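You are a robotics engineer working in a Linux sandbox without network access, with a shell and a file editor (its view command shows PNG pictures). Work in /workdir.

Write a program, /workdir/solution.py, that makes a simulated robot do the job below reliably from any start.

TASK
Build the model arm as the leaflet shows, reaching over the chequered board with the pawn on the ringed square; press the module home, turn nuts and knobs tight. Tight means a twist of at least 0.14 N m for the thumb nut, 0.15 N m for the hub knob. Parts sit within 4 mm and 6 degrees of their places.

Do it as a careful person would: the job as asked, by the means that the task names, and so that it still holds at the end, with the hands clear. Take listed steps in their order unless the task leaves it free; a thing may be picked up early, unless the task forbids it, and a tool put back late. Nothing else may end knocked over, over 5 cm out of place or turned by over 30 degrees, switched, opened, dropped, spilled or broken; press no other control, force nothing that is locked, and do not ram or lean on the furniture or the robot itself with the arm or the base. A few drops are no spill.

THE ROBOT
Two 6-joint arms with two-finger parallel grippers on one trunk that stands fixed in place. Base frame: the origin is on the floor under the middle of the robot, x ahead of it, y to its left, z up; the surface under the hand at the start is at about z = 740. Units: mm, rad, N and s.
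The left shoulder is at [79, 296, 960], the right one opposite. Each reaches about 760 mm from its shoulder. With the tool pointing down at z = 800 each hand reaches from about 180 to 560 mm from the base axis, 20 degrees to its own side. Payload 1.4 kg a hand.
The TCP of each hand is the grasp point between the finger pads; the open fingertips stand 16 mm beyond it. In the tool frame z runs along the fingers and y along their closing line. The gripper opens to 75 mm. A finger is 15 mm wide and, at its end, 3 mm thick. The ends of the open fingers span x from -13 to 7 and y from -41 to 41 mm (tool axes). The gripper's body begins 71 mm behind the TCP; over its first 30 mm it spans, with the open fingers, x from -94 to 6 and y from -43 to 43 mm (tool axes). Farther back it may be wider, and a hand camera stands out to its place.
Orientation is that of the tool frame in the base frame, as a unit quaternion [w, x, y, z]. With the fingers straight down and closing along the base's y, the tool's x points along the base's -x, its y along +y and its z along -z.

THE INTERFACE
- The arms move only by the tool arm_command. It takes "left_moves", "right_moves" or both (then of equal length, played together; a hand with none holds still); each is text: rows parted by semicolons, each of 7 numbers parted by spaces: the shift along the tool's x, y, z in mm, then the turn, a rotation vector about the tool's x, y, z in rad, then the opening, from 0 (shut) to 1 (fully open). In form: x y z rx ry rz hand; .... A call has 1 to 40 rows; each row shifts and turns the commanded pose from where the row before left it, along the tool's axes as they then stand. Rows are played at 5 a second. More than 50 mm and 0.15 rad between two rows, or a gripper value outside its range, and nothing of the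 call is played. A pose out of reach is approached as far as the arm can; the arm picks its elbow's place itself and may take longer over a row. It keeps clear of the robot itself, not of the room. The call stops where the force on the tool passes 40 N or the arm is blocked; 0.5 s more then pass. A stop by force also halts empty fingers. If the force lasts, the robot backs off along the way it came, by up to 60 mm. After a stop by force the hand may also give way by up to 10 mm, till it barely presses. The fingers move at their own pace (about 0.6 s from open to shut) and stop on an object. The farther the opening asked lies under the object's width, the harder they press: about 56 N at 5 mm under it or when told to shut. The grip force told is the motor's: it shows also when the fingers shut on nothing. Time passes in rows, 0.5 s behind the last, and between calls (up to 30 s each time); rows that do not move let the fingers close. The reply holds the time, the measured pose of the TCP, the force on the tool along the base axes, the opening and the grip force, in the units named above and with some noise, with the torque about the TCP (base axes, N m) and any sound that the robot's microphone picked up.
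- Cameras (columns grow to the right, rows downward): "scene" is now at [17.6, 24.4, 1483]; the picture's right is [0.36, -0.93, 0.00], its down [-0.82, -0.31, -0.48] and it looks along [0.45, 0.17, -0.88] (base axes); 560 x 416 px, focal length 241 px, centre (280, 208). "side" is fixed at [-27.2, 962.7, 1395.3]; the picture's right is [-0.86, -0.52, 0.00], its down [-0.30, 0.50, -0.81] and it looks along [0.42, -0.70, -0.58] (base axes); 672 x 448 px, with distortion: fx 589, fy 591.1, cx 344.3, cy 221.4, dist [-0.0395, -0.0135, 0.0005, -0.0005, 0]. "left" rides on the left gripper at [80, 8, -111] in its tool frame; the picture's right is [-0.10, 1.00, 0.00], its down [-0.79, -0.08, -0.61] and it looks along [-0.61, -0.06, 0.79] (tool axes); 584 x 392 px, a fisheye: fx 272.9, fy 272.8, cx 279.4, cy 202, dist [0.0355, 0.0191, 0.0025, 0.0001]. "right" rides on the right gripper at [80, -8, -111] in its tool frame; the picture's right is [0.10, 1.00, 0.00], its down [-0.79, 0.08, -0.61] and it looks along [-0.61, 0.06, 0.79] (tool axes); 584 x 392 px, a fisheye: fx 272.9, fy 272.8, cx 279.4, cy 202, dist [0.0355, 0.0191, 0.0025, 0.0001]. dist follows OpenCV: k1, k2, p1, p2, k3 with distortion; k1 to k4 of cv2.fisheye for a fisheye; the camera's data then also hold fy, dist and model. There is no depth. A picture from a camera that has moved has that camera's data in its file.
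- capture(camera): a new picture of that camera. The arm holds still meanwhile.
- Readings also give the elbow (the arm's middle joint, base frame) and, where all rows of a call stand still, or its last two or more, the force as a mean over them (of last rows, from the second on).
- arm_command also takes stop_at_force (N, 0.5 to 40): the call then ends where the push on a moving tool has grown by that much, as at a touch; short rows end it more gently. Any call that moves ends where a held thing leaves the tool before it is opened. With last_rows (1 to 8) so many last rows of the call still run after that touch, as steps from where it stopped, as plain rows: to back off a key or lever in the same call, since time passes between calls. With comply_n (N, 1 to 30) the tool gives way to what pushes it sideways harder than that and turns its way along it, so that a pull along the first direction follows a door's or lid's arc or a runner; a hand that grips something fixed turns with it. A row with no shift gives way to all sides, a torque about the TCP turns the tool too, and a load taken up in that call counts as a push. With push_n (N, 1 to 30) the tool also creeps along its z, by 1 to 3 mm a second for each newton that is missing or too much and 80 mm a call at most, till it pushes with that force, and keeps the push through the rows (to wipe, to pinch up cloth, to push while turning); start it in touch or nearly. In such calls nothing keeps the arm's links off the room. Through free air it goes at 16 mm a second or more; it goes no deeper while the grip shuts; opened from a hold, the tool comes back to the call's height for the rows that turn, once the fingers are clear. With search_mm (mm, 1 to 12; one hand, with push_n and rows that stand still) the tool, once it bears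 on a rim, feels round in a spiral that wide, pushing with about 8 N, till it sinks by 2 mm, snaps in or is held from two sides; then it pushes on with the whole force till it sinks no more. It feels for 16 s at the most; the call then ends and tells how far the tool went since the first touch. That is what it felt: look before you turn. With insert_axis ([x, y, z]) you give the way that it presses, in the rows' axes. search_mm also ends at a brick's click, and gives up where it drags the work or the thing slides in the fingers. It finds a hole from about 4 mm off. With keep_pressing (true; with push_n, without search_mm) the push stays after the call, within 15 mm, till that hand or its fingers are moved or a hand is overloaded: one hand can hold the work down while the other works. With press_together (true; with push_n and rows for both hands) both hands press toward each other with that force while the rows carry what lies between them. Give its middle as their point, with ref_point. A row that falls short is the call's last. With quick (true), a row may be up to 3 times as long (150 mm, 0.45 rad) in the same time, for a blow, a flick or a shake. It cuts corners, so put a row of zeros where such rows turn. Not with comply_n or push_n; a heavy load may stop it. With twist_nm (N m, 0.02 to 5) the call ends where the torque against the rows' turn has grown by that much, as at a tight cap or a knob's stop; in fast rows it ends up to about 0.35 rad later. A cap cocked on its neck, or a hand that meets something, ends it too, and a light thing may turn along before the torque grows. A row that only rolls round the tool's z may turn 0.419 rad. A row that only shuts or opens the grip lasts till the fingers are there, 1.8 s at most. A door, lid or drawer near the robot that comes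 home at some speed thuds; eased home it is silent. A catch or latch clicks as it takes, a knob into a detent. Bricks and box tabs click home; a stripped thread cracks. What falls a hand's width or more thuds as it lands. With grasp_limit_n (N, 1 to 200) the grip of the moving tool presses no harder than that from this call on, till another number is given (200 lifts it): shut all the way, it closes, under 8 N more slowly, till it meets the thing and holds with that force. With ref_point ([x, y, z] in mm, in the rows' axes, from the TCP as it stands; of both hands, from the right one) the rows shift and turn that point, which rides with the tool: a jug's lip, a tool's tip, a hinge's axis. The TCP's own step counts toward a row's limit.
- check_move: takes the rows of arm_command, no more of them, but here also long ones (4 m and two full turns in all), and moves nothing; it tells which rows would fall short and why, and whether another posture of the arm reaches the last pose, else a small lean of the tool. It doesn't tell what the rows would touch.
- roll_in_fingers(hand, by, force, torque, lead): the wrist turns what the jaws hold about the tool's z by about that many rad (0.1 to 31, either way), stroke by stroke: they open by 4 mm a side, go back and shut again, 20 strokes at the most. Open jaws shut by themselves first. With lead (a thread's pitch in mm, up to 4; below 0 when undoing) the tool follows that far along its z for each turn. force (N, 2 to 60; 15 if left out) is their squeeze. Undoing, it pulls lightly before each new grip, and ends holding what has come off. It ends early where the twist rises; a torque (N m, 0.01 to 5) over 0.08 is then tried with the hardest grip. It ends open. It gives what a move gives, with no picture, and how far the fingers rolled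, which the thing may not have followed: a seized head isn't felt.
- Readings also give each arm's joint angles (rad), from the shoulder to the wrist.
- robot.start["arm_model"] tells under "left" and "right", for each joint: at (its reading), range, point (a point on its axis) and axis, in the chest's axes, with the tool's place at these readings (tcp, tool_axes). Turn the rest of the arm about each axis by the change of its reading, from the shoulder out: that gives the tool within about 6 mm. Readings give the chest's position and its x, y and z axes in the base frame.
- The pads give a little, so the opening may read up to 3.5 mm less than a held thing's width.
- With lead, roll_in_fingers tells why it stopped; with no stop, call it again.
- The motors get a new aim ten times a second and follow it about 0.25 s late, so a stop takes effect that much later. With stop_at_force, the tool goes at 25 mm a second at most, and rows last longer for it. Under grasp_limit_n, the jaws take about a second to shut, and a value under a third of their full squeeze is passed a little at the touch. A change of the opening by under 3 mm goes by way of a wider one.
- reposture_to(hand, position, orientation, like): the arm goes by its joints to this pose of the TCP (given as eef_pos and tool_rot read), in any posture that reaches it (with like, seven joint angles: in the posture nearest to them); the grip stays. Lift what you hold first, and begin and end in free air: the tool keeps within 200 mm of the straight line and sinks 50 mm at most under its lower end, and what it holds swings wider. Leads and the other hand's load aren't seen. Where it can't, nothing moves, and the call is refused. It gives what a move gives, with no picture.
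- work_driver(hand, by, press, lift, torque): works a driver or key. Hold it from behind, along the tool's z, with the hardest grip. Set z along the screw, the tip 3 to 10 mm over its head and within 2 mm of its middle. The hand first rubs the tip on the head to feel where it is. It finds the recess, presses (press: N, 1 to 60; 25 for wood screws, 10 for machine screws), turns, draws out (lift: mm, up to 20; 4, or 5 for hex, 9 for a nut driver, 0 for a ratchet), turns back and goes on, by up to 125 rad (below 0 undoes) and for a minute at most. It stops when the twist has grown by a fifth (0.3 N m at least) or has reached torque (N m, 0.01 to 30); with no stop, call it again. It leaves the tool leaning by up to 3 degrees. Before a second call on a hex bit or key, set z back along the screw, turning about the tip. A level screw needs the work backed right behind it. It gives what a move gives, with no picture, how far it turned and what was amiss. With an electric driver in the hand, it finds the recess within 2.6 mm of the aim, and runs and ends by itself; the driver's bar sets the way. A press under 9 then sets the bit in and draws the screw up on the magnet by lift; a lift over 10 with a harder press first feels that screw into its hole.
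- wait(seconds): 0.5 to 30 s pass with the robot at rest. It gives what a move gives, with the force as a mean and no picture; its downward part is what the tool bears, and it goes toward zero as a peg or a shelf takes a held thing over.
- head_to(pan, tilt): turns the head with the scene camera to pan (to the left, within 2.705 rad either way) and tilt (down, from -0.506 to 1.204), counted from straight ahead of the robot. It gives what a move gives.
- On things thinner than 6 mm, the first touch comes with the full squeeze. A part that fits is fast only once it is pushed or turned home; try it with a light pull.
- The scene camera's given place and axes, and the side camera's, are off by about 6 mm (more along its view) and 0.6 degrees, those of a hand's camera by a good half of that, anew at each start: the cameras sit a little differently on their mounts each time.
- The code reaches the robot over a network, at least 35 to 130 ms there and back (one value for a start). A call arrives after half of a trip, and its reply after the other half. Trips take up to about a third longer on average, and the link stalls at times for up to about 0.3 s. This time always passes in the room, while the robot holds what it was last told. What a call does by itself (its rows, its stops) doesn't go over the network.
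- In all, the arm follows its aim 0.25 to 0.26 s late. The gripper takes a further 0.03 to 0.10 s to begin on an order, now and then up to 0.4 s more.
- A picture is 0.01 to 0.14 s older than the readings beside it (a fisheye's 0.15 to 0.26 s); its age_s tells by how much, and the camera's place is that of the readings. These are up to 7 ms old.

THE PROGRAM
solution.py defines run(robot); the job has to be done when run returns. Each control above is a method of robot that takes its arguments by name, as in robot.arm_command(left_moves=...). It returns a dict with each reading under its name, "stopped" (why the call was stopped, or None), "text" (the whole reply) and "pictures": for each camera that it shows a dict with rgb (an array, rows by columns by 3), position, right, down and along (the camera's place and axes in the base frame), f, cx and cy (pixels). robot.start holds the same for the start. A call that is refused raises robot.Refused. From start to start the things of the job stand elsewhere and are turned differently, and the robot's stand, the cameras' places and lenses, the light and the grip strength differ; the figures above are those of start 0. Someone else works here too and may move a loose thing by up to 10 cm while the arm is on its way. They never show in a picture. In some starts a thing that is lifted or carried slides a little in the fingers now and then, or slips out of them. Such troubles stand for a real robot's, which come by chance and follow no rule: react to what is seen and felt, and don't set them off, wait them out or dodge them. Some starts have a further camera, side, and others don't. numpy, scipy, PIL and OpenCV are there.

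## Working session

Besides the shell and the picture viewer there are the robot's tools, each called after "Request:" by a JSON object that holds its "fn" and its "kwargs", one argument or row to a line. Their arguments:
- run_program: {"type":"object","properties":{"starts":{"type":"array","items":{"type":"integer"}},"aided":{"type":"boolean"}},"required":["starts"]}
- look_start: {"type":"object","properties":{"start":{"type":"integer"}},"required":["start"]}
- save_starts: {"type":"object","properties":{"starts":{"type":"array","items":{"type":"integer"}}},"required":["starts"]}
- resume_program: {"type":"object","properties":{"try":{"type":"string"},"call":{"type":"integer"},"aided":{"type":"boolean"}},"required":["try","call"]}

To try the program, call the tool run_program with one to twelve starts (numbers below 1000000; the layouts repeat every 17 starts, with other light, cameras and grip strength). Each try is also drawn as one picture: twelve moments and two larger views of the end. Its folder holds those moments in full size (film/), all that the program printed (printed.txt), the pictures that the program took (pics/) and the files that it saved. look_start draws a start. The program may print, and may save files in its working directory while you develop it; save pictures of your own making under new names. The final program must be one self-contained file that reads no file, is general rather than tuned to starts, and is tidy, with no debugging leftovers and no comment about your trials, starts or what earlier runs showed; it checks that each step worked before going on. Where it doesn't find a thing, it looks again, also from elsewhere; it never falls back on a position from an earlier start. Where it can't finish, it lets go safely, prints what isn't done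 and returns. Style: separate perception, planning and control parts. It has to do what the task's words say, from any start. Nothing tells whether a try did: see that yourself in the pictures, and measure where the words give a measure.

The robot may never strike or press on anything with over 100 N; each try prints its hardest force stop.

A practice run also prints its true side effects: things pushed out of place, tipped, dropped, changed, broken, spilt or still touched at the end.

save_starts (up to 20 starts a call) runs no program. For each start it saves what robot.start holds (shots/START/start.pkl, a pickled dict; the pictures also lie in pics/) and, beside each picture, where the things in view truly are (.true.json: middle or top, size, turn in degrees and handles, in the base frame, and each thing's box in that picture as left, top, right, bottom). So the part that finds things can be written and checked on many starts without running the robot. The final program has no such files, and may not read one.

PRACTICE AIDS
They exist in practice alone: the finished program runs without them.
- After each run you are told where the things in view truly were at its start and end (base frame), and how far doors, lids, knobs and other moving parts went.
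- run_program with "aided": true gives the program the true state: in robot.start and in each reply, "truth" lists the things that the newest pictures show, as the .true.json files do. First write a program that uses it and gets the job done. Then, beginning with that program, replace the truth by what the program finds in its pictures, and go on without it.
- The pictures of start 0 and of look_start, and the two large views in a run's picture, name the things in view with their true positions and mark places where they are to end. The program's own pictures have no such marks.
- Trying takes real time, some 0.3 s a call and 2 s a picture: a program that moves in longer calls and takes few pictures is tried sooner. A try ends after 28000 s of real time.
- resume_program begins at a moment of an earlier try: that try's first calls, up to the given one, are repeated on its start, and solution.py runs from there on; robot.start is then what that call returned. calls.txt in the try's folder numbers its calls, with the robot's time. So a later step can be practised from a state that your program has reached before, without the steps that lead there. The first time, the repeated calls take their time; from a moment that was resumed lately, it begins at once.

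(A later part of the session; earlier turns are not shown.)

```bash
cd /workdir; cat src/d_x_finding.py; cat t90.py
```

```text
# =============================================================================
# Perception: finding the parts on the table
# =============================================================================

CELL = 2.5
MAP_CORNER, MAP_SIZE = np.array([130.0, -800.0]), (320, 640)


def round_kernel(radius):
    size = 2 * int(radius / CELL) + 1
    return cv2.getStructuringElement(cv2.MORPH_ELLIPSE, (size, size))


def footprint(shape, corner=MAP_CORNER, size=MAP_SIZE):
    """A mask of the cells under a placed shape; rows run along x and columns along y."""
    mask = np.zeros(size, np.uint8)
    for corners in shape.solids:
        cells = np.rint((corners[:, :2] - corner)[:, ::-1] / CELL * 16).astype(np.int32)
        cv2.fillConvexPoly(mask, cv2.convexHull(cells), 1, shift=4)
    return mask


def sight(view, points):
    """How good (0 to about 1) a view's line of sight to points on the table is."""
    offset = view.eye - points
    return (offset[..., 2] / norm(offset)) ** 2 * (300 / np.maximum(norm(offset), 200)) ** 2


class TableMap:
    """The table, or another level surface, from above, merged from the three best views of each cell."""

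    def __init__(self, views, known=Shape(), level=TABLE_Z):
        self.views, self.known, self.level = views, known, level
        cells = np.moveaxis(np.indices(MAP_SIZE), 0, -1)
        self.points = np.dstack([MAP_CORNER + CELL * cells, np.full(MAP_SIZE, level + 7)])
        layers = np.zeros((3, *MAP_SIZE, 5), np.float32)
        for view in views:
            layer = self._layer(view, known)
            for kept in layers:
                better = layer[..., 4] > kept[..., 4]
                kept[better], layer[better] = layer[better], kept[better]
        merged = np.median(np.where(layers[..., 4:] > 0.3 * layers[0, ..., 4:], layers, layers[0]), 0)
        self.hsv = cv2.cvtColor(merged[..., :3].copy(), cv2.COLOR_RGB2HSV)
        self.detail = merged[..., 3] * (layers[0, ..., 4] > 0.12)
        self.seen = layers[0, ..., 4] > 0

    def _layer(self, view, known):
        """Colour relative to the table's, amount of detail, and sight."""
        pixels = view.project(self.points).astype(np.float32)
        free = cv2.remap(view.free_pixels(known), pixels, None, cv2.INTER_NEAREST)
        quality = sight(view, self.points) * view.contains(pixels) * free
        colour = view.colours(pixels)
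        near = colour[quality >= 0.12 * quality.max()][::7]
        greyish = near[(near.min(1) > 0.6 * near.max(1)) & (near.max(1) > 60)]
        grey = np.median(greyish if len(greyish) else near, 0) + 1
        detail = cv2.remap(view.detail, pixels, None, cv2.INTER_LINEAR) * (quality > 0)
        detail = cv2.erode(cv2.dilate(detail, round_kernel(7.5)), round_kernel(10))
        return np.dstack([colour / grey, detail / 255, quality]).astype(np.float32)

    @cached_property
    def table(self):
        """A mask of the table's top."""
        grey = ((self.hsv[..., 1] < 0.2) & (self.hsv[..., 2] > 0.5) & self.seen).astype(np.uint8)
        grey = cv2.morphologyEx(grey | footprint(self.known), cv2.MORPH_OPEN, round_kernel(10))
        grey = cv2.morphologyEx(grey, cv2.MORPH_CLOSE, round_kernel(20))
        outlines, _ = cv2.findContours(grey, cv2.RETR_EXTERNAL, cv2.CHAIN_APPROX_SIMPLE)
        cv2.drawContours(grey, outlines, -1, 1, cv2.FILLED)
        wide = cv2.morphologyEx(grey, cv2.MORPH_OPEN, np.ones((91, 91)),
                                borderType=cv2.BORDER_CONSTANT, borderValue=0)
        outlines, _ = cv2.findContours(wide, cv2.RETR_EXTERNAL, cv2.CHAIN_APPROX_SIMPLE)
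        if not outlines:
            return grey
        return cv2.fillConvexPoly(0 * grey, cv2.convexHull(max(outlines, key=cv2.contourArea)), 1)

    def likeness(self, colours):
        hue, saturation, brightness = np.moveaxis(self.hsv, -1, 0)
        best = np.zeros(MAP_SIZE, np.float32)
        for hues, saturations, brightnesses in colours:
            beyond = [(np.abs(wrap(hue - np.mean(hues), 360)) - np.ptp(hues) / 2) / 12,
                      np.abs(saturation - saturation.clip(*saturations)) / 0.2,
                      np.abs(brightness - brightness.clip(*brightnesses)) / 0.3]
            best = np.maximum(best, 1 - np.max(beyond, 0), dtype=np.float32)
        return best

    def likely_places(self, kind, evidence, count):
        """Scores and poses at which the kind's footprint best covers a map of evidence."""
        shape = kind.resting
        half = int(shape.radius / CELL) + 7
        best, best_yaw = np.full(MAP_SIZE, -1.0), np.zeros(MAP_SIZE)
        centred = level_pose(*-shape.middle[:2])
        for yaw in np.linspace(0, np.pi, 1 if kind.turns > 2 else min(half, 30), endpoint=False):
            inside = footprint(shape.at(level_pose(yaw=yaw) @ centred), -CELL * half, (2 * half + 1,) * 2)
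            ring = cv2.dilate(inside, round_kernel(15)) - cv2.dilate(inside, round_kernel(CELL))
            score = cv2.filter2D(evidence, -1, inside / inside.sum() - 0.8 * ring / ring.sum())
            best_yaw[score > best] = yaw
            best = np.maximum(best, score)
        peaks = np.argwhere((best >= cv2.dilate(best, round_kernel(15))) & (best > 0.12))
        peaks = sorted(map(tuple, peaks), key=lambda cell: -best[cell])[:count]
        return [(best[cell], level_pose(*self.points[cell][:2], self.level, best_yaw[cell]) @ centred)
                for cell in peaks]

    def clutter(self, known):
        """Blocks over whatever stands on the table and is none of the known things."""
        unknown = ((self.detail > 0.6) & (cv2.erode(self.table, round_kernel(20)) > 0)
                   & (cv2.dilate(footprint(known), round_kernel(15)) == 0)
                   & ((self.hsv[..., 1] > 0.25) | (self.hsv[..., 2] > 0.9))).astype(np.uint8)
        unknown = cv2.morphologyEx(unknown, cv2.MORPH_CLOSE, round_kernel(10))
        unknown = cv2.morphologyEx(unknown, cv2.MORPH_OPEN, round_kernel(15))
        blocks = []
        for outline in cv2.findContours(unknown, cv2.RETR_EXTERNAL, cv2.CHAIN_APPROX_SIMPLE)[0]:
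            centre, radius = cv2.minEnclosingCircle(outline)
            width = 2 * CELL * radius
            blocks.append(cone(*MAP_CORNER + CELL * np.flip(centre), TABLE_Z, TABLE_Z + 60, width, width))
        return joined(blocks)


def looks_dark(view, shape, pose):
    """Whether a view shows something much darker than its surroundings where a shape is to stand."""
    cores = transform(pose, [corners.mean(0) for corners in shape.solids])
    cores = cores[~view.hand.hides(cores, view.eye, 1)]
    if not len(cores):
        return False
    ring = circle(0, 0, 0, 50).at(pose).edges[:, :3]
    inside, around = (view.colours(view.project(points)[None])[0].max(1) for points in (cores, ring))
    return np.median(inside) < 0.42 * np.percentile(around, 80)


def best_views(views, point, others, count):
    usable = [view for view in views if view.contains(view.project(point), 12)
              and not view.hand.hides(point[None], view.eye, 3)[0]
              and not others.hides(point[None], view.eye, 0)[0]]
    return sorted(usable, key=lambda view: -sight(view, point))[:count]


def examine(views, kind, frame, others, shift, yaw_step):
    """The kind's best fit near a place, tried at turns of a step apart, over the best views."""
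    shape = kind.resting
    middle = transform(frame, shape.middle)
    views = best_views(views, middle, others, 3)
    starts = []
    for view, yaw in itertools.product(views[:1], np.arange(0, 359.0 / kind.turns, yaw_step) * DEG):
        start = turned(frame, UP * yaw, middle)
        lever = step_carrier(start[:3, 3] - middle)
        doubt = lever @ spread([shift, shift, 1], [0.1, 0.1, 3 if yaw_step > 90 else yaw_step / 3]) @ lever.T
        starts += search(view, shape, start, doubt, others, 1)
    doubt = spread([1.5, 1.5, 1], [0.2, 0.2, min(3, 90 / shape.radius)])
    best = Fit(frame, doubt, 0.0, 0, 0.0)
    for _, start in sorted(starts, key=lambda entry: -entry[0])[:3]:
        first = refine(views[0], shape, start, doubt, others)
        if first.support > max(best.support - 0.1, 0.3):
            fits = [first] + [locate(view, shape, first.pose, doubt, others, 1) for view in views[1:]]
            samples = [fit.samples + 1 for fit in fits]
            support = np.average([fit.support for fit in fits], weights=samples)
            if support > best.support:
                best = Fit(kind.settled(first.pose @ kind.lie, frame[2, 3]), doubt, support, max(samples), 0.0)
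    return best


def find_parts(table_map, table, wanted, thorough, fallen):
    """Kind and pose of as many of the wanted parts as stand on the table or, if `fallen`, lie there."""
    views, others = table_map.views, table_map.known
    free = (cv2.dilate(footprint(others), round_kernel(CELL)) == 0) * cv2.erode(table, round_kernel(15))
    candidates = []
    for kind in dict.fromkeys(wanted):
        likeness = table_map.likeness(kind.colours)
        evidence = np.maximum(likeness, 0.6 * thorough) * table_map.detail * free
        shift = (5 if thorough else 3) + kind.shape.height / 15
        yaw_step = 30 if thorough or kind.shape.radius < 44 else 180
        for lie in lies_of(kind) if fallen else [kind]:
            for _, place in table_map.likely_places(lie, evidence, wanted.count(kind) + 3 + 4 * thorough):
                fit = examine(views, lie, place, others, shift, yaw_step)
                if fit.support > 0.52:
                    cells = footprint(kind.shape.at(fit.pose))
                    size = 0.25 * np.log(fit.samples) if fallen else 0.05 * np.log(kind.shape.radius)
                    log('   candidate', lies_of(kind).index(lie), fit.support, fit.samples, fit.pose[:3, 3]) if fallen else 0  #DEV
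                    candidates.append((fit.support + 0.3 * cv2.mean(likeness, cells)[0] + size, kind, fit.pose, cells))
    wanted, found, taken = list(wanted), [], np.zeros(MAP_SIZE, np.uint8)
    for _, kind, pose, cells in sorted(candidates, key=lambda entry: -entry[0]):
        if kind in wanted and (cells & taken).sum() < 0.2 * cells.sum():
            wanted.remove(kind)
            found.append((kind, pose))
            taken |= cells
    return found


def find_baseboard(view):
    table_map = TableMap([view])
    wood = cv2.morphologyEx(table_map.likeness(BASEBOARD.colours), cv2.MORPH_CLOSE, round_kernel(15))
    places = table_map.likely_places(BASEBOARD, wood * table_map.table, 5)
    fit = max((examine([view], BASEBOARD, place, Shape(), 10, 180) for _, place in places),
              key=lambda fit: fit.support, default=None)
    return fit.pose if fit and fit.support > 0.5 else None


def find_leaflet(view, board):
    """The pose of the leaflet, which leans on its easel behind the baseboard."""
    guesses = [level_pose(board[0, 3] + behind, board[1, 3], TABLE_Z, yaw * DEG)
               for behind in (150, 220, 290) for yaw in (-12, 0, 12)]
    doubt = spread([30, 40, 3], [0.3, 1, 5])
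    fit = max((locate(view, LEAFLET_SHAPE, guess, doubt) for guess in guesses),
              key=lambda fit: fit.support)
    return fit.pose if fit.support > 0.5 else None


def settle_leaflet(views, guess):
    """The pose of the leaflet, near a guess, that the views which show most of it bear out best."""
    placed = LEAFLET_SHAPE.at(guess)
    views = sorted(views, key=lambda view: -len(view.visible_edges(placed, Shape())[0]))[:5]
    doubt = spread([18, 12, 0.5], [0.1, 0.5, 1.5])
    poses = [guess] + [locate(view, LEAFLET_SHAPE, guess, doubt, count=4).pose for view in views]
    return max(poses, key=lambda pose: sum(refine(view, LEAFLET_SHAPE, pose, spread(1, 0.2)).support
                                           for view in views))
from replay import *
import dev
for d in sys.argv[1:]:
    views,sv_,B0,B,sc=survey_views(d); _,b=load_state('runs/%s/state_36.pkl'%d,None); out=[]; S=b.world.scenery
    for k in dict.fromkeys(s.kind for s in STEPS):
        st=[s for s in STEPS if s.kind is k][0]; C=[]; dev.log=lambda *a:C.append(a[2:4]); P=b.belief.pose(st.name); b.world.lose(st.name); b.world.scenery=S+k.shape.at(P)
        if not b.world.find(views,[st],True): out.append('%s %.2f n%d %s'%(st.name,*max(C),b.belief.pose(st.name)[:2,3].round()))
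        b.world.add(st.name,k.shape,P,on_table(1,1))
    print(d,out)
```

```bash
cd /workdir; for f in runs/02[789]_*/log.txt; do grep -B12 ' found ' $f | awk '/candidate/{if($4>m){m=$4;n=$5}} /found/{printf "%s %s: %.2f n%s | ", $3,$4,m,n; m=0}'; echo; done | grep -v '^$' | cut -c1-600; grep -m3 candidate runs/029_start102/log.txt runs/029_start107/log.txt
```

```text
found clamp: 0.00 n | found push: 0.00 n | found push: 0.00 n | found push: 0.00 n | found push: 0.00 n | found module: 4.00 n0.78 | found push: 0.00 n0.78 | 
found model: 0.00 n | 
found shoulder: 0.00 n | 
found driver: 0.00 n | 
found push: 0.00 n | found battery: 0.00 n | found battery: 1.00 n0.61 | found shoulder: 0.00 n0.61 | 
found forearm: 0.00 n | 
found push: 0.00 n | found push: 0.00 n | found push: 0.00 n | found push: 0.00 n | found push: 0.00 n | 
found push: 0.00 n | found push: 0.00 n | found push: 0.00 n | found push: 0.00 n | found push: 0.00 n | found push: 0.00 n | found push: 0.00 n | found push: 0.00 n | found push: 0.00 n | 
found elbow: 0.00 n | 
found first: 2.00 n0.53 | 
found push: 0.00 n | found push: 0.00 n | found push: 0.00 n | found push: 0.00 n | found push: 0.00 n | found push: 0.00 n | found push: 0.00 n | 
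found first: 2.00 n0.57 | 
found battery: 0.00 n | 
found clamp: 0.00 n | found push: 0.00 n | found push: 0.00 n | found push: 0.00 n | found module: 4.00 n0.64 | 
found second: 0.00 n | found second: 0.00 n | 
found clamp: 0.00 n | found forearm: 0.00 n | 
runs/029_start102/log.txt:650 t1121    candidate 0 0.81 101 [315.5 71.5 740.0]
runs/029_start107/log.txt:69 t154    candidate 0 0.94 135 [688.3 -18.4 740.0]
runs/029_start107/log.txt:84 t211    candidate 0 0.94 135 [677.6 -19.4 740.0]
runs/029_start107/log.txt:102 t284    candidate 0 0.93 135 [675.3 -24.1 740.0]
```

```bash
cd /workdir; cat src/g_planning.py
```

```text
# =============================================================================
# Planning: grasps, stopovers and paths
# =============================================================================

LEANS = np.array([-33, -24, -12, 0, 8, 16, 24, 32, 37, 41, 44, 46, 48, 50, 52, 53.5, 55, 57, 60, 64, 70]) * DEG
STEEP_LEAN = 40 * DEG
JAW_GAPS = (10.0, 6.0, 3.5)
HOVER = 12.0
LEAST_MARGIN = 0.04
DETOUR_COST, LAST_RESORT = 1.2, 5.0
EASY_PICKUP, HARD_PICKUP = 3.2, 4.5
PUSH_GAP, PUSH_COST, MOST_PUSH_PLANS = 3.0, 0.4, 150
LONGEST_STROKE = 200 * DEG
STROKE_GAP = 5.0
PATH_GAP, NARROW_GAP = 16.0, 7.0
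CRUISE_HEIGHT = 45.0
JOINT_LEVERS = np.array([500, 450, 350, 250, 200, 120])
FURNITURE = (block(600, 0, 1000, 1800, TABLE_Z - 50, TABLE_Z) + block(40, 0, 246, 868, 798, 862)
             + block(0, 0, 100, 110, 600, 1500) + joined(block(60, y, 130, 130, 860, 1030) for y in (-300, 300)))


@dataclass
class Berth:
    """A pose of a part at rest, and how far it has to rise to come free."""
    pose: np.ndarray
    depth: float = 0.0


@dataclass
class Transfer:
    """One pick and place, with the tool's pose in the part's frame before and after the jaws shut."""
    cost: float
    side: str
    kind: Kind
    grip: Grip
    approach: np.ndarray
    grasp: np.ndarray
    target: Berth
    pick_opening: float
    release_opening: float


def grasp_of(grip, yaw, lean, roll=0.0):
    """The tool's pose with the end of the fingers over the grip's middle, at the tips' height."""
    axes = rotation((0, 0, yaw)) @ rotation((roll, 0, 0)) @ leaning_axes(lean)
    anchor = axes @ (np.clip(lean / (8 * DEG), -4, 2.5) - 0.5, 0, FINGERTIP)
    lowest = min(axes[2] @ (x, side * (grip.width / 2 + 9), FINGERTIP)
                 for x in (-7, FINGER_FRONT) for side in (-1, 1))
    return make_pose((grip.x - anchor[0], grip.y - anchor[1], grip.tip - lowest), axes)


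def grips_at(kind, lean):
    """The grips that keep the camera off the table at a lean.

    Steeply leaning fingers go all the way down, and past the middle of a nut or knob.
    """
    grips = kind.grips
    if kind in SCREWED and lean > STEEP_LEAN:
        grips = [replace(grips[0], tip=1.2, x=past, cost=cost) for past, cost in ((2.5, 0), (0, 0.6))]
    lowest = transform(grasp_of(replace(grips[0], tip=0), 0, lean), hand_hull(0).skeleton)[:, 2].min()
    return [grip for grip in grips if grip.tip + lowest > -1.5]


@cache
def grasps_of(kind):
    """Grips, each with a row of equivalent grasps: as the part is held, and as it is approached."""
    yaws = {"y": (0, 180), "x": (90, 270), "any": range(0, 360, 10)}
    symmetries = inverse(kind.lie) @ [level_pose(yaw=2 * np.pi * turn / kind.turns) for turn in range(kind.turns)]
    grips, *grasps = zip(*(
        (grip, symmetries @ grasp_of(grip, yaw * DEG, lean),
         symmetries @ grasp_of(grip, yaw * DEG + grip.swing, lean, grip.roll))
        for lean in LEANS for grip in grips_at(kind, lean) for yaw in yaws[grip.across]
        if yaw - yaws[grip.across][0] < 360 / kind.turns))
    return grips, *np.array(grasps)


def widest_opening(kind, grip, grasp):
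    """How far the hand can open at a grasp and stay clear of the rest of the part."""
    widest = 0
    for jaw_gap in sorted(JAW_GAPS):
        if kind.resting.gap(hand_hull(grip.width + 2 * jaw_gap), raised(kind.lie @ grasp, 2), 2) < 1.5:
            return widest
        widest = grip.width + 2 * jaw_gap
    return FULL_OPENING


def headroom(kind, grip, berth):
    """How far the hand rises at a berth to be clear of it, with the part or without."""
    return max(berth.depth, kind.resting.height - grip.tip) + HOVER


def reach_cost(reach, tools, rise):
    """How awkward tool poses are for an arm that also has to rise from them."""
    margin = np.minimum(*(reach.margin(tools + np.multiply.outer(height, level_pose(z=1) - np.eye(4)))
                          for height in (-6, rise)))
    cost = 0.8 * np.maximum(1 - margin / 0.16, 0) + (lean_of(tools) / (38 * DEG)) ** 2
    return np.where(margin > 0, cost + LAST_RESORT * (margin < LEAST_MARGIN), np.inf)


def free_spots(kind, things, table, turns):
    """Berths on the table, well clear of the things, before each arm and between the two."""
    blocked = (footprint(things) | (table == 0)).astype(np.float32)
    half = int((kind.resting.radius + 30) / CELL)
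    centred = level_pose(*-kind.resting.middle[:2])
    for yaw in np.arange(0, 359 / turns, 30) * DEG if kind is not MODEL_GRIPPER else ():
        turn = level_pose(yaw=yaw) @ centred
        cells = footprint(kind.resting.at(turn), -CELL * half, (2 * half + 1,) * 2)
        room = cv2.dilate(cells, round_kernel(18)).astype(np.float32)
        spots = MAP_CORNER + CELL * np.argwhere(cv2.filter2D(blocked, -1, room) < 0.5)
        anchors = (300, 0), (400, 0), (380, 280), (380, -280)
        for index in {norm(spots - anchor).argmin() for anchor in anchors if len(spots)}:
            yield Berth(level_pose(*spots[index], TABLE_Z) @ turn @ kind.lie)


def nearest_turn(kind, seat, pose):
    """The turn that leaves a part looking the same on its seat, and brings it nearest to a pose."""
    pitch = 2 * np.pi / kind.turns
    return level_pose(yaw=pitch * round(yaw_of(inverse(seat) @ pose) / pitch))


@cache
def pushing_hands():
    """Axes of a shut hand that leans about along x, each with points of the fingers below a bar's top."""
    tip, section = ([(x, side * outer, z) for x in (FINGER_FRONT, back) for side in (-1, 1)]
                    for z, back, _, outer in FINGER_SECTIONS[:2])
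    axes = np.array([rotation(UP * yaw * DEG) @ leaning_axes(lean * DEG) @ rotation(UP * roll * DEG)
                     for lean in range(12, 58, 3) for yaw in range(-32, 33, 8) for roll in range(-90, 91, 15)])
    points = np.linspace(tip, section, 16).reshape(-1, 3) @ axes.transpose(0, 2, 1)
    low = points[..., 2:] < points[..., 2:].min(1, keepdims=True) + BAR_HEIGHT - 1
    return axes, np.where(low, points, np.nan)


def pushes(kind, pose):
    """Pushes on a bar's ends and beside them: the spot, the way that it goes, and the bar's pose after it.

    A push away from the robot turns the bar; in any other the leaning fingers keep it from turning.
    """
    corners, across = kind.shape.solids[0], np.eye(3)["xy".index(kind.grips[0].across)]
    middle, half, along = corners.mean(0) * (1, 1, 0) + UP, np.ptp(corners, axis=0) / 2, np.cross(across, UP)
    for end, length in itertools.product((along, -along), (36, 18)):
        shift = pose[:3, :3] @ end * -2 * length
        yield transform(pose, middle + half * end), shift, shifted(pose, shift)
        for face in (across, -across):
            spot, shift = transform(pose, middle + half * (0.7 * end + face)), pose[:3, :3] @ face * -length
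            turn = np.cross(face, end) * np.arctan2(length, 1.4 * norm(half * end))
            pivot = transform(pose, middle - 0.7 * half * end)
            yield spot, shift, turned(pose, turn, pivot) if shift @ spot > 0 else shifted(pose, shift)


class Planner:
    """Plans for one part, among the things that stand round it; it shuns grips that were tried again."""

    def __init__(self, reaches, obstacles, tried=()):
        self.reaches, self.things, self.tried = reaches, obstacles, tried
        self.obstacles = obstacles + FURNITURE
        self._openings = {}

    def opening_at(self, tool, width, widest):
        """The cost of the tightness round a grip, and how far the hand can open there."""
        key = width, widest, *np.rint(tool[:3].ravel() * 50)
        if key not in self._openings:
            best = np.inf, None
            for cost, jaw_gap in zip((0, 0.1, 0.4), JAW_GAPS):
                opening = width + 2 * jaw_gap
                if cost >= best[0] or opening > widest:
                    continue
                hull = hand_hull(opening)
                gap = self.obstacles.gap(hull, raised(tool, 3), 4)
                if gap > 1.5 and self.obstacles.gap(hull, raised(tool, 35), 2) > 1.5:
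                    roofed = any(self.things.gap(hull, raised(tool, height), 5) < 5 for height in (55, 85))
                    best = min(best, (cost + 0.3 * (4 - gap) + roofed, opening))
            self._openings[key] = best
        return self._openings[key]

    def _best_turn(self, tools, costs, width, widest):
        """Cost, index and opening of the best of some equivalent tool poses."""
        best = np.inf, 0, None
        for index in np.argsort(costs):
            if costs[index] >= best[0]:
                break
            cost, opening = self.opening_at(tools[index], width, widest)
            if costs[index] + cost < best[0]:
                best = costs[index] + cost, index, opening
        return best

    def _options(self, kind, source, target):
        """Every hand and grasp with its least cost and, for both ends, its poses and costs."""
        grips, held, approached = grasps_of(kind)
        for side, reach in self.reaches.items():
            ends = []
            for berth, grasps, weight in ((source, approached, 0.6),
                                          (target, held, 1.0) if target else (source, approached, 1.0)):
                rise = np.array([[headroom(kind, grip, berth)] for grip in grips])
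                ends += berth.pose @ grasps, weight * reach_cost(reach, berth.pose @ grasps, rise)
            least = ends[1].min(1) + ends[3].min(1)
            for i in np.flatnonzero(least < np.inf):
                yield least[i] + self.grip_cost(side, grips[i]), side, grips[i], held[i], *(end[i] for end in ends)

    def grip_cost(self, side, grip):
        return grip.cost + 0.7 * max(self.tried.count((side, grip)) - 1, 0)

    def transfer(self, kind, source, target, limit=np.inf):
        """The best way, if any costs less than the limit, to take a part from one berth to another.

        With no target, it is the best way to pick the part up.
        """
        best = None
        options = sorted(self._options(kind, source, target), key=lambda option: option[0])
        for least, side, grip, held, picks, pick_costs, places, place_costs in options:
            if least >= limit:
                break
            span = (grip.width + 18 * abs(np.sin(grip.swing))) / np.cos(grip.swing)
            widest = widest_opening(kind, grip, held[0])
            pick_cost, i, pick_opening = self._best_turn(picks, pick_costs, round(span), widest)
            swung = picks[i] @ inverse(held[i])
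            if pick_cost >= limit or grip.swing and self.things.gap(kind.shape, swung, 3) < 3:
                continue
            place_cost, j, release_opening = self._best_turn(places, place_costs, grip.width, widest)
            if pick_cost + place_cost + self.grip_cost(side, grip) < limit:
                limit = pick_cost + place_cost + self.grip_cost(side, grip)
                best = Transfer(limit, side, kind, grip, inverse(source.pose) @ picks[i], held[i],
                                Berth(places[j] @ inverse(held[i]), (target or source).depth),
                                pick_opening, min(release_opening, grip.width + 12))
        return best

    def is_tight(self, pickup, source):
        """Whether a pickup needs the jaws askew, or leaves the hand little room to draw back."""
        tool = source.pose @ pickup.approach
        back = UP - self.reaches[pickup.side].arm.outward(tool[:3, 3])
        return pickup.grip.askew or self.things.gap(hand_hull(FULL_OPENING), shifted(tool, 70 * back), 20) < 20

    def route(self, kind, source, target, table):
        """The transfers to the target: one, or two by way of a stopover on the table."""
        direct = self.transfer(kind, source, target)
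        limit = direct.cost - DETOUR_COST if direct else np.inf
        return limit > 0.5 and self.detour(kind, source, target, table, self, limit) or [direct] * bool(direct)

    def detour(self, kind, source, target, table, later, limit=np.inf):
        """The best two transfers by way of a stopover; the planner `later` plans the second."""
        def least_cost(spot):
            return sum(min((option[0] for option in self._options(kind, *leg)), default=np.inf)
                       for leg in ((source, spot), (spot, target)))

        best = []
        spots = [(least_cost(spot), spot) for spot in free_spots(kind, self.things + later.things, table, kind.turns)]
        for least, spot in sorted(spots, key=lambda entry: entry[0]):
            first = least < limit - 0.2 and self.transfer(kind, source, spot, limit)
            second = first and later.transfer(kind, first.target, target, limit - first.cost)
            if second:
                best, limit = [first, second], first.cost + second.cost
        return best

    def righting(self, kind, source, table):
        """The transfers that turn a fallen part back by nearly a quarter turn; it tips the rest itself."""
        axis = unit(rotation_vector(inverse(kind.righted.lie) @ kind.lie))
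        tilted = [(tilt / 10, Berth(kind.shape.grounded(spot.pose @ make_pose(axes=rotation(axis * tilt * DEG)), TABLE_Z)))
                  for spot in free_spots(kind.righted, self.things, table, 1) for tilt in (8, 16)]
        direct = [(cost + leg.cost, leg) for cost, target in tilted if (leg := self.transfer(kind, source, target))]
        if direct:
            return [min(direct, key=lambda entry: entry[0])[1]]
        usable = [(cost + leg.cost, target) for cost, target in tilted if (leg := self.transfer(kind, target, None))]
        detours = (self.detour(kind, source, target, table, self)
                   for _, target in sorted(usable, key=lambda entry: entry[0]))
        return next(filter(None, detours), [])

    def turnabout(self, kind, source, table):
        """The transfer, if any, that leaves a part on the table turned as far as can be."""
        spots = sorted(free_spots(kind, self.things, table, 1), key=lambda spot: np.trace(inverse(source.pose) @ spot.pose))
        return next(filter(None, (self.transfer(kind, source, spot) for spot in spots)), None)

    def first_push(self, kind, pose, limit):
        """The first of some pushes, if any, that bring a bar to a pickup that costs less than the limit."""
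        def cell(pose):
            return *np.rint(pose[:2, 3] / 15), round(yaw_of(pose) / (9 * DEG))

        best, room = None, self.things.gap(kind.shape, pose, 12)
        queue, reached = [(pose, [])], {cell(pose)}
        for start, earlier in queue:
            if limit < EASY_PICKUP + PUSH_COST * len(earlier) or len(queue) > MOST_PUSH_PLANS:
                break
            for spot, shift, end in pushes(kind, start):
                free = cell(end) not in reached and self.things.gap(kind.shape, end, room) >= room
                if push := free and self._push(spot, shift):
                    reached.add(cell(end))
                    queue.append((end, earlier + [push]))
                    effort = PUSH_COST * (len(earlier) + 1)
                    if pickup := self.transfer(kind, Berth(end), None, limit - effort):
                        best, limit = (earlier + [push])[0], pickup.cost + effort
                        log('  pushes', len(earlier) + 1, limit, len(queue), end[:2, 3], yaw_of(end) / DEG)  #DEV
        return best

    def _push(self, spot, shift):
        """A hand, if any, and its poses to push with shut fingers from a spot along a shift."""
        way = unit(shift)
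        spots = np.linspace(spot - PUSH_GAP * way, spot + shift + PUSH_GAP * way, int(norm(shift) / 20) + 2)
        for side, reach in sorted(self.reaches.items(), key=lambda entry: entry[1].arm.radius_of(spot)):
            tools = [None]
            for point in spots:
                tools.append(self._fingers_at(reach, point, way, tools[-1]))
                if tools[-1] is None:
                    break
            else:
                return side, tools[1:]
        return None

    def _fingers_at(self, reach, point, way, like):
        """The best pose, if any, that has shut fingers with their foremost edge, as they go this way, at a point."""
        axes, points = pushing_hands()
        frame = level_pose(*point, np.arctan2(*reach.arm.outward(point)[1::-1]))
        foremost = points[range(len(axes)), np.nanargmax(points @ (way @ frame[:3, :3]), 1)]
        tools = np.tile(np.eye(4), (len(axes), 1, 1))
        tools[:, :3] = np.dstack([axes, -np.c_[foremost[:, :2], np.nanmin(points[..., 2], 1)]])
        tools = frame @ tools
        costs = reach_cost(reach, tools, HOVER)
        if like is not None:
            change = norm(norm((tools - like)[:, :3, :3]))
            costs += np.where(change < 0.45, change, np.inf)
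        return next((tools[i] for i in costs.argsort() if costs[i] < LAST_RESORT
                     and self.obstacles.gap(hand_hull(0, room=0), raised(tools[i], 1), 1) >= 1), None)

    def resting_place(self, kind, side, grasp, width, table):
        """The best spot on the table for a part that a hand holds by this grasp, or None."""
        def cost(spot):
            tool = spot.pose @ grasp
            return (reach_cost(self.reaches[side], tool, kind.shape.height + HOVER)
                    + self.opening_at(tool, width, FULL_OPENING)[0])

        for lie in lies_of(kind):
            spot = min(free_spots(lie, self.things, table, 1), key=cost, default=None)
            if spot and cost(spot) < np.inf:
                return spot
        return None

    def vantage(self, side, tool, hull, blinds, camera, marks):
        """A tool pose near this one from which its camera sees the marks past the blinds."""
        away = unit(tool[:3, :3] @ camera[:3, 3] * (-1, -1, 0))
        shifts = [away * ahead + np.cross(UP, away) * aside + UP * rise
                  for ahead in (0, 12) for aside in (0, -22, 22) for rise in (0, 10, 20)]

        def worth(shift):
            pose = shifted(tool, shift)
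            if shift.any() and (self.reaches[side].margin(pose) < LEAST_MARGIN
                                or self.obstacles.gap(hull, pose, 8) < 8):
                return -np.inf
            hidden = blinds.hides(transform(inverse(pose), marks), camera[:3, 3], 2.5)
            return -hidden.sum() / (len(marks) + 1) - norm(shift) / 100

        return shifted(tool, max(shifts, key=worth))

    def stroke(self, grip, seat):
        """The hand, its first pose and the angle of the best clockwise stroke on a nut or knob."""
        step, best = 10 * DEG, (0, None, None, 0)
        for lean, (side, reach) in itertools.product(sorted(LEANS, key=abs), self.reaches.items()):
            ease = np.cos(lean) ** 4
            if best[0] >= ease * LONGEST_STROKE:
                break
            tools = np.array([seat @ grasp_of(grip, -yaw, lean) for yaw in np.arange(36) * step])
            free = [cost < LAST_RESORT and self.obstacles.gap(hand_hull(grip.width + 2 * STROKE_GAP), tool, 4) > 3
                    for tool, cost in zip(tools, reach_cost(reach, tools, 22))]
            for first in range(len(tools)):
                angle = min((np.argmin(np.r_[np.roll(free, -first), False]) - 1) * step, LONGEST_STROKE)
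                if ease * angle > best[0]:
                    best = ease * angle, side, tools[first], angle
        return best[1:]

    def path(self, side, start, goal, hull, gap):
        """Joint angles to pass between two tool poses with a hull this far from everything, or None."""
        reach = self.reaches[side]
        ends = [(pose[:3, 3], self.obstacles.gap(hull, pose, gap)) for pose in (start, goal)]
        near = norm(goal[:2, 3] - start[:2, 3]) < 50
        lowest = max(start[2, 3], goal[2, 3], TABLE_Z + CRUISE_HEIGHT + hull.height)
        routes = ([lifted(reach, start, lowest + rise, radius), lifted(reach, goal, lowest + rise, radius)]
                  for rise in (10, 40, 70, 100, 140, 190) for radius in (np.inf, 420, 320))
        for vias in itertools.chain([[]] * int(near), routes):
            corners = reach.joints(np.array([start, *vias, goal]))
            if not np.isnan(corners).any() and all(reach.margin(via) > 0 for via in vias):
                if all(self._leg_is_clear(reach, *leg, hull, gap, ends) for leg in itertools.pairwise(corners)):
                    return corners
        return self.path(side, start, goal, hull, NARROW_GAP) if gap > NARROW_GAP else None

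    def _leg_is_clear(self, reach, first, last, hull, gap, ends):
        count = int(norm((last - first) * JOINT_LEVERS) / 18) + 2
        for joints in np.linspace(first, last, count)[1:]:
            tool = reach.forward(joints)
            needed = min(gap, *(room - 2 + 0.12 * norm(tool[:2, 3] - end[:2]) for end, room in ends))
            if self.obstacles.gap(hull, tool, max(needed, 1)) < needed:
                return False
        return True


def lifted(reach, tool, height, radius):
    """A tool pose at this height and within this radius, leaning as little more as need be."""
    out = reach.arm.outward(tool[:3, 3])
    excess = max((tool[:3, 3] - reach.arm.base) @ out - radius, 0)
    tool = shifted(tool, UP * (height - tool[2, 3]) - out * excess)
    poses = [turned(tool, np.cross(out, UP) * lean * DEG, tool[:3, 3])
             for lean in (0, 6, -6, 12, -12, 20, 30, 40, 50, 60, 75)]
    return poses[np.argmax(reach.margin(poses) > LEAST_MARGIN)]
```

```bash
cd /workdir; for f in runs/02[789]_*/log.txt; do awk '/candidate/{if($5>m){m=$5;n=$6;l=$4}} / found /{if($4!="push")printf "%s %s: lie%s %.2f n%s | ", $4,$5,l,m,n; m=0}' $f; echo; done | grep -v '^$' | cut -c1-400; cat replay.py; cat t89.py
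```

```text
clamp bar: lie0 0.88 n170 | module [338.1: lie0 0.83 n122 | 
model gripper: lie0 0.75 n570 | 
shoulder horn: lie0 0.84 n190 | 
driver board: lie0 0.82 n330 | 
battery [336.3: lie0 0.82 n211 | battery [328.5: lie0 0.85 n187 | shoulder knob: lie0 0.77 n102 | 
forearm [292.9: lie0 0.66 n487 | 
elbow knob: lie0 0.81 n101 | 
first thumb: lie0 0.75 n51 | 
first thumb: lie0 0.85 n84 | 
battery [528.2: lie0 0.82 n211 | 
clamp bar: lie0 0.86 n170 | module [335.3: lie0 0.68 n122 | 
second counterweight: lie0 0.86 n122 | second counterweight: lie0 0.86 n122 | 
clamp bar: lie0 0.91 n170 | forearm [372.5: lie0 0.75 n487 | 
from dev import *
class Replay:
    Refused=RuntimeError
    def __init__(s,d): s.d='/workdir/runs/'+d; s.start,s.R=record(s.d); s.n=0; s.last=s.start
    def _next(s,name):
        c=s.R[s.n]; s.n+=1; assert c['name']==name,(s.n,name,c['name']); r=dict(c['reply'])
        if name=='capture': k,p=picture(s.d,c); r['pictures']={k:p}
        return r
    def capture(s,**k): return s._next('capture')
    def head_to(s,**k): return s._next('head_to')
    def arm_command(s,**k): return s._next('arm_command') if s.R[s.n]['name']=='arm_command' else dict(s.R[s.n-1]['reply'])
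def surveyed(d):
    f='/workdir/v/sv_%s.pkl'%d
    if not os.path.exists(f):
        R=Replay(d); b=Builder(R); b.survey(); b.robot=b.arms.robot=None
        import dev; pickle.dump((0,dev._plain(b)),open(f,'wb'))
    return load_state(f,None)[1]
if __name__=='__main__':
    for d in sys.argv[1:]:
        b=surveyed(d); out=[]
        for st in STEPS:
            t=b.planner(st.name).transfer(st.kind,b.berth(st),None)
            if not t or t.cost>2.2: out.append((st.name,b.berth(st).pose[:2,3].round().tolist(),t and (t.side,round(float(t.cost),1),t.grip.tip,round(float(t.grip.swing),2),round(float(t.grip.roll),2),round(np.arcsin(-(t.grasp)[2,0])/DEG))))
        print(d,*[(s,(b.belief.reach(s).offsets/DEG).round(1).tolist(),b.belief.errors[s][18:21].round(0).tolist()) for s in SIDES],*out,sep='\n  ')
def survey_views(d):
    """The aimed hand views of a survey, the scene views, and the world before the parts are found."""
    import dev
    f='/workdir/v/vw_%s.pkl'%d; R=Replay(d)
    if not os.path.exists(f):
        b=Builder(R); got={}
        class Stop(Exception): pass
        def find(views,steps): got['v']=views; raise Stop
        b.world.find=find; fb=dev.find_baseboard
        def fb2(v): got['b']=fb(v); return got['b']
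        dev.find_baseboard=fb2
        try: b.survey()
        except Stop: pass
        dev.find_baseboard=fb
        pickle.dump(([(v.pose,v.hand) for v in got['v']],got['b'],b.belief.pose(BOARD),b.world.scenery),open(f,'wb'))
    P,B0,B,sc=pickle.load(open(f,'rb')); pics=[picture(R.d,c) for c in R.R[:40] if c['name']=='capture']
    views=[View(p) for k,p in pics if k!='scene'][:len(P)]
    for v,(p,h) in zip(views,P): v.pose,v.hand=p,h
    return views,[View(p) for k,p in pics if k=='scene'],B0,B,sc
from replay import *
import dev
for d in sys.argv[1:]:
    views,sv_,B0,B,sc=survey_views(d); _,b=load_state('runs/%s/state_36.pkl'%d,None); out=[]
    for k in dict.fromkeys(s.kind for s in STEPS):
        st=[s for s in STEPS if s.kind is k][0]; C=[]; dev.log=lambda *a:C.append(a[2:4]); P=b.belief.pose(st.name); b.world.lose(st.name)
        if b.world.find_on_board(views,st): out.append('%s %.2f n%d'%(st.name,*max(C)))
        b.world.add(st.name,k.shape,P,on_table(1,1))
    print(d,out)
```

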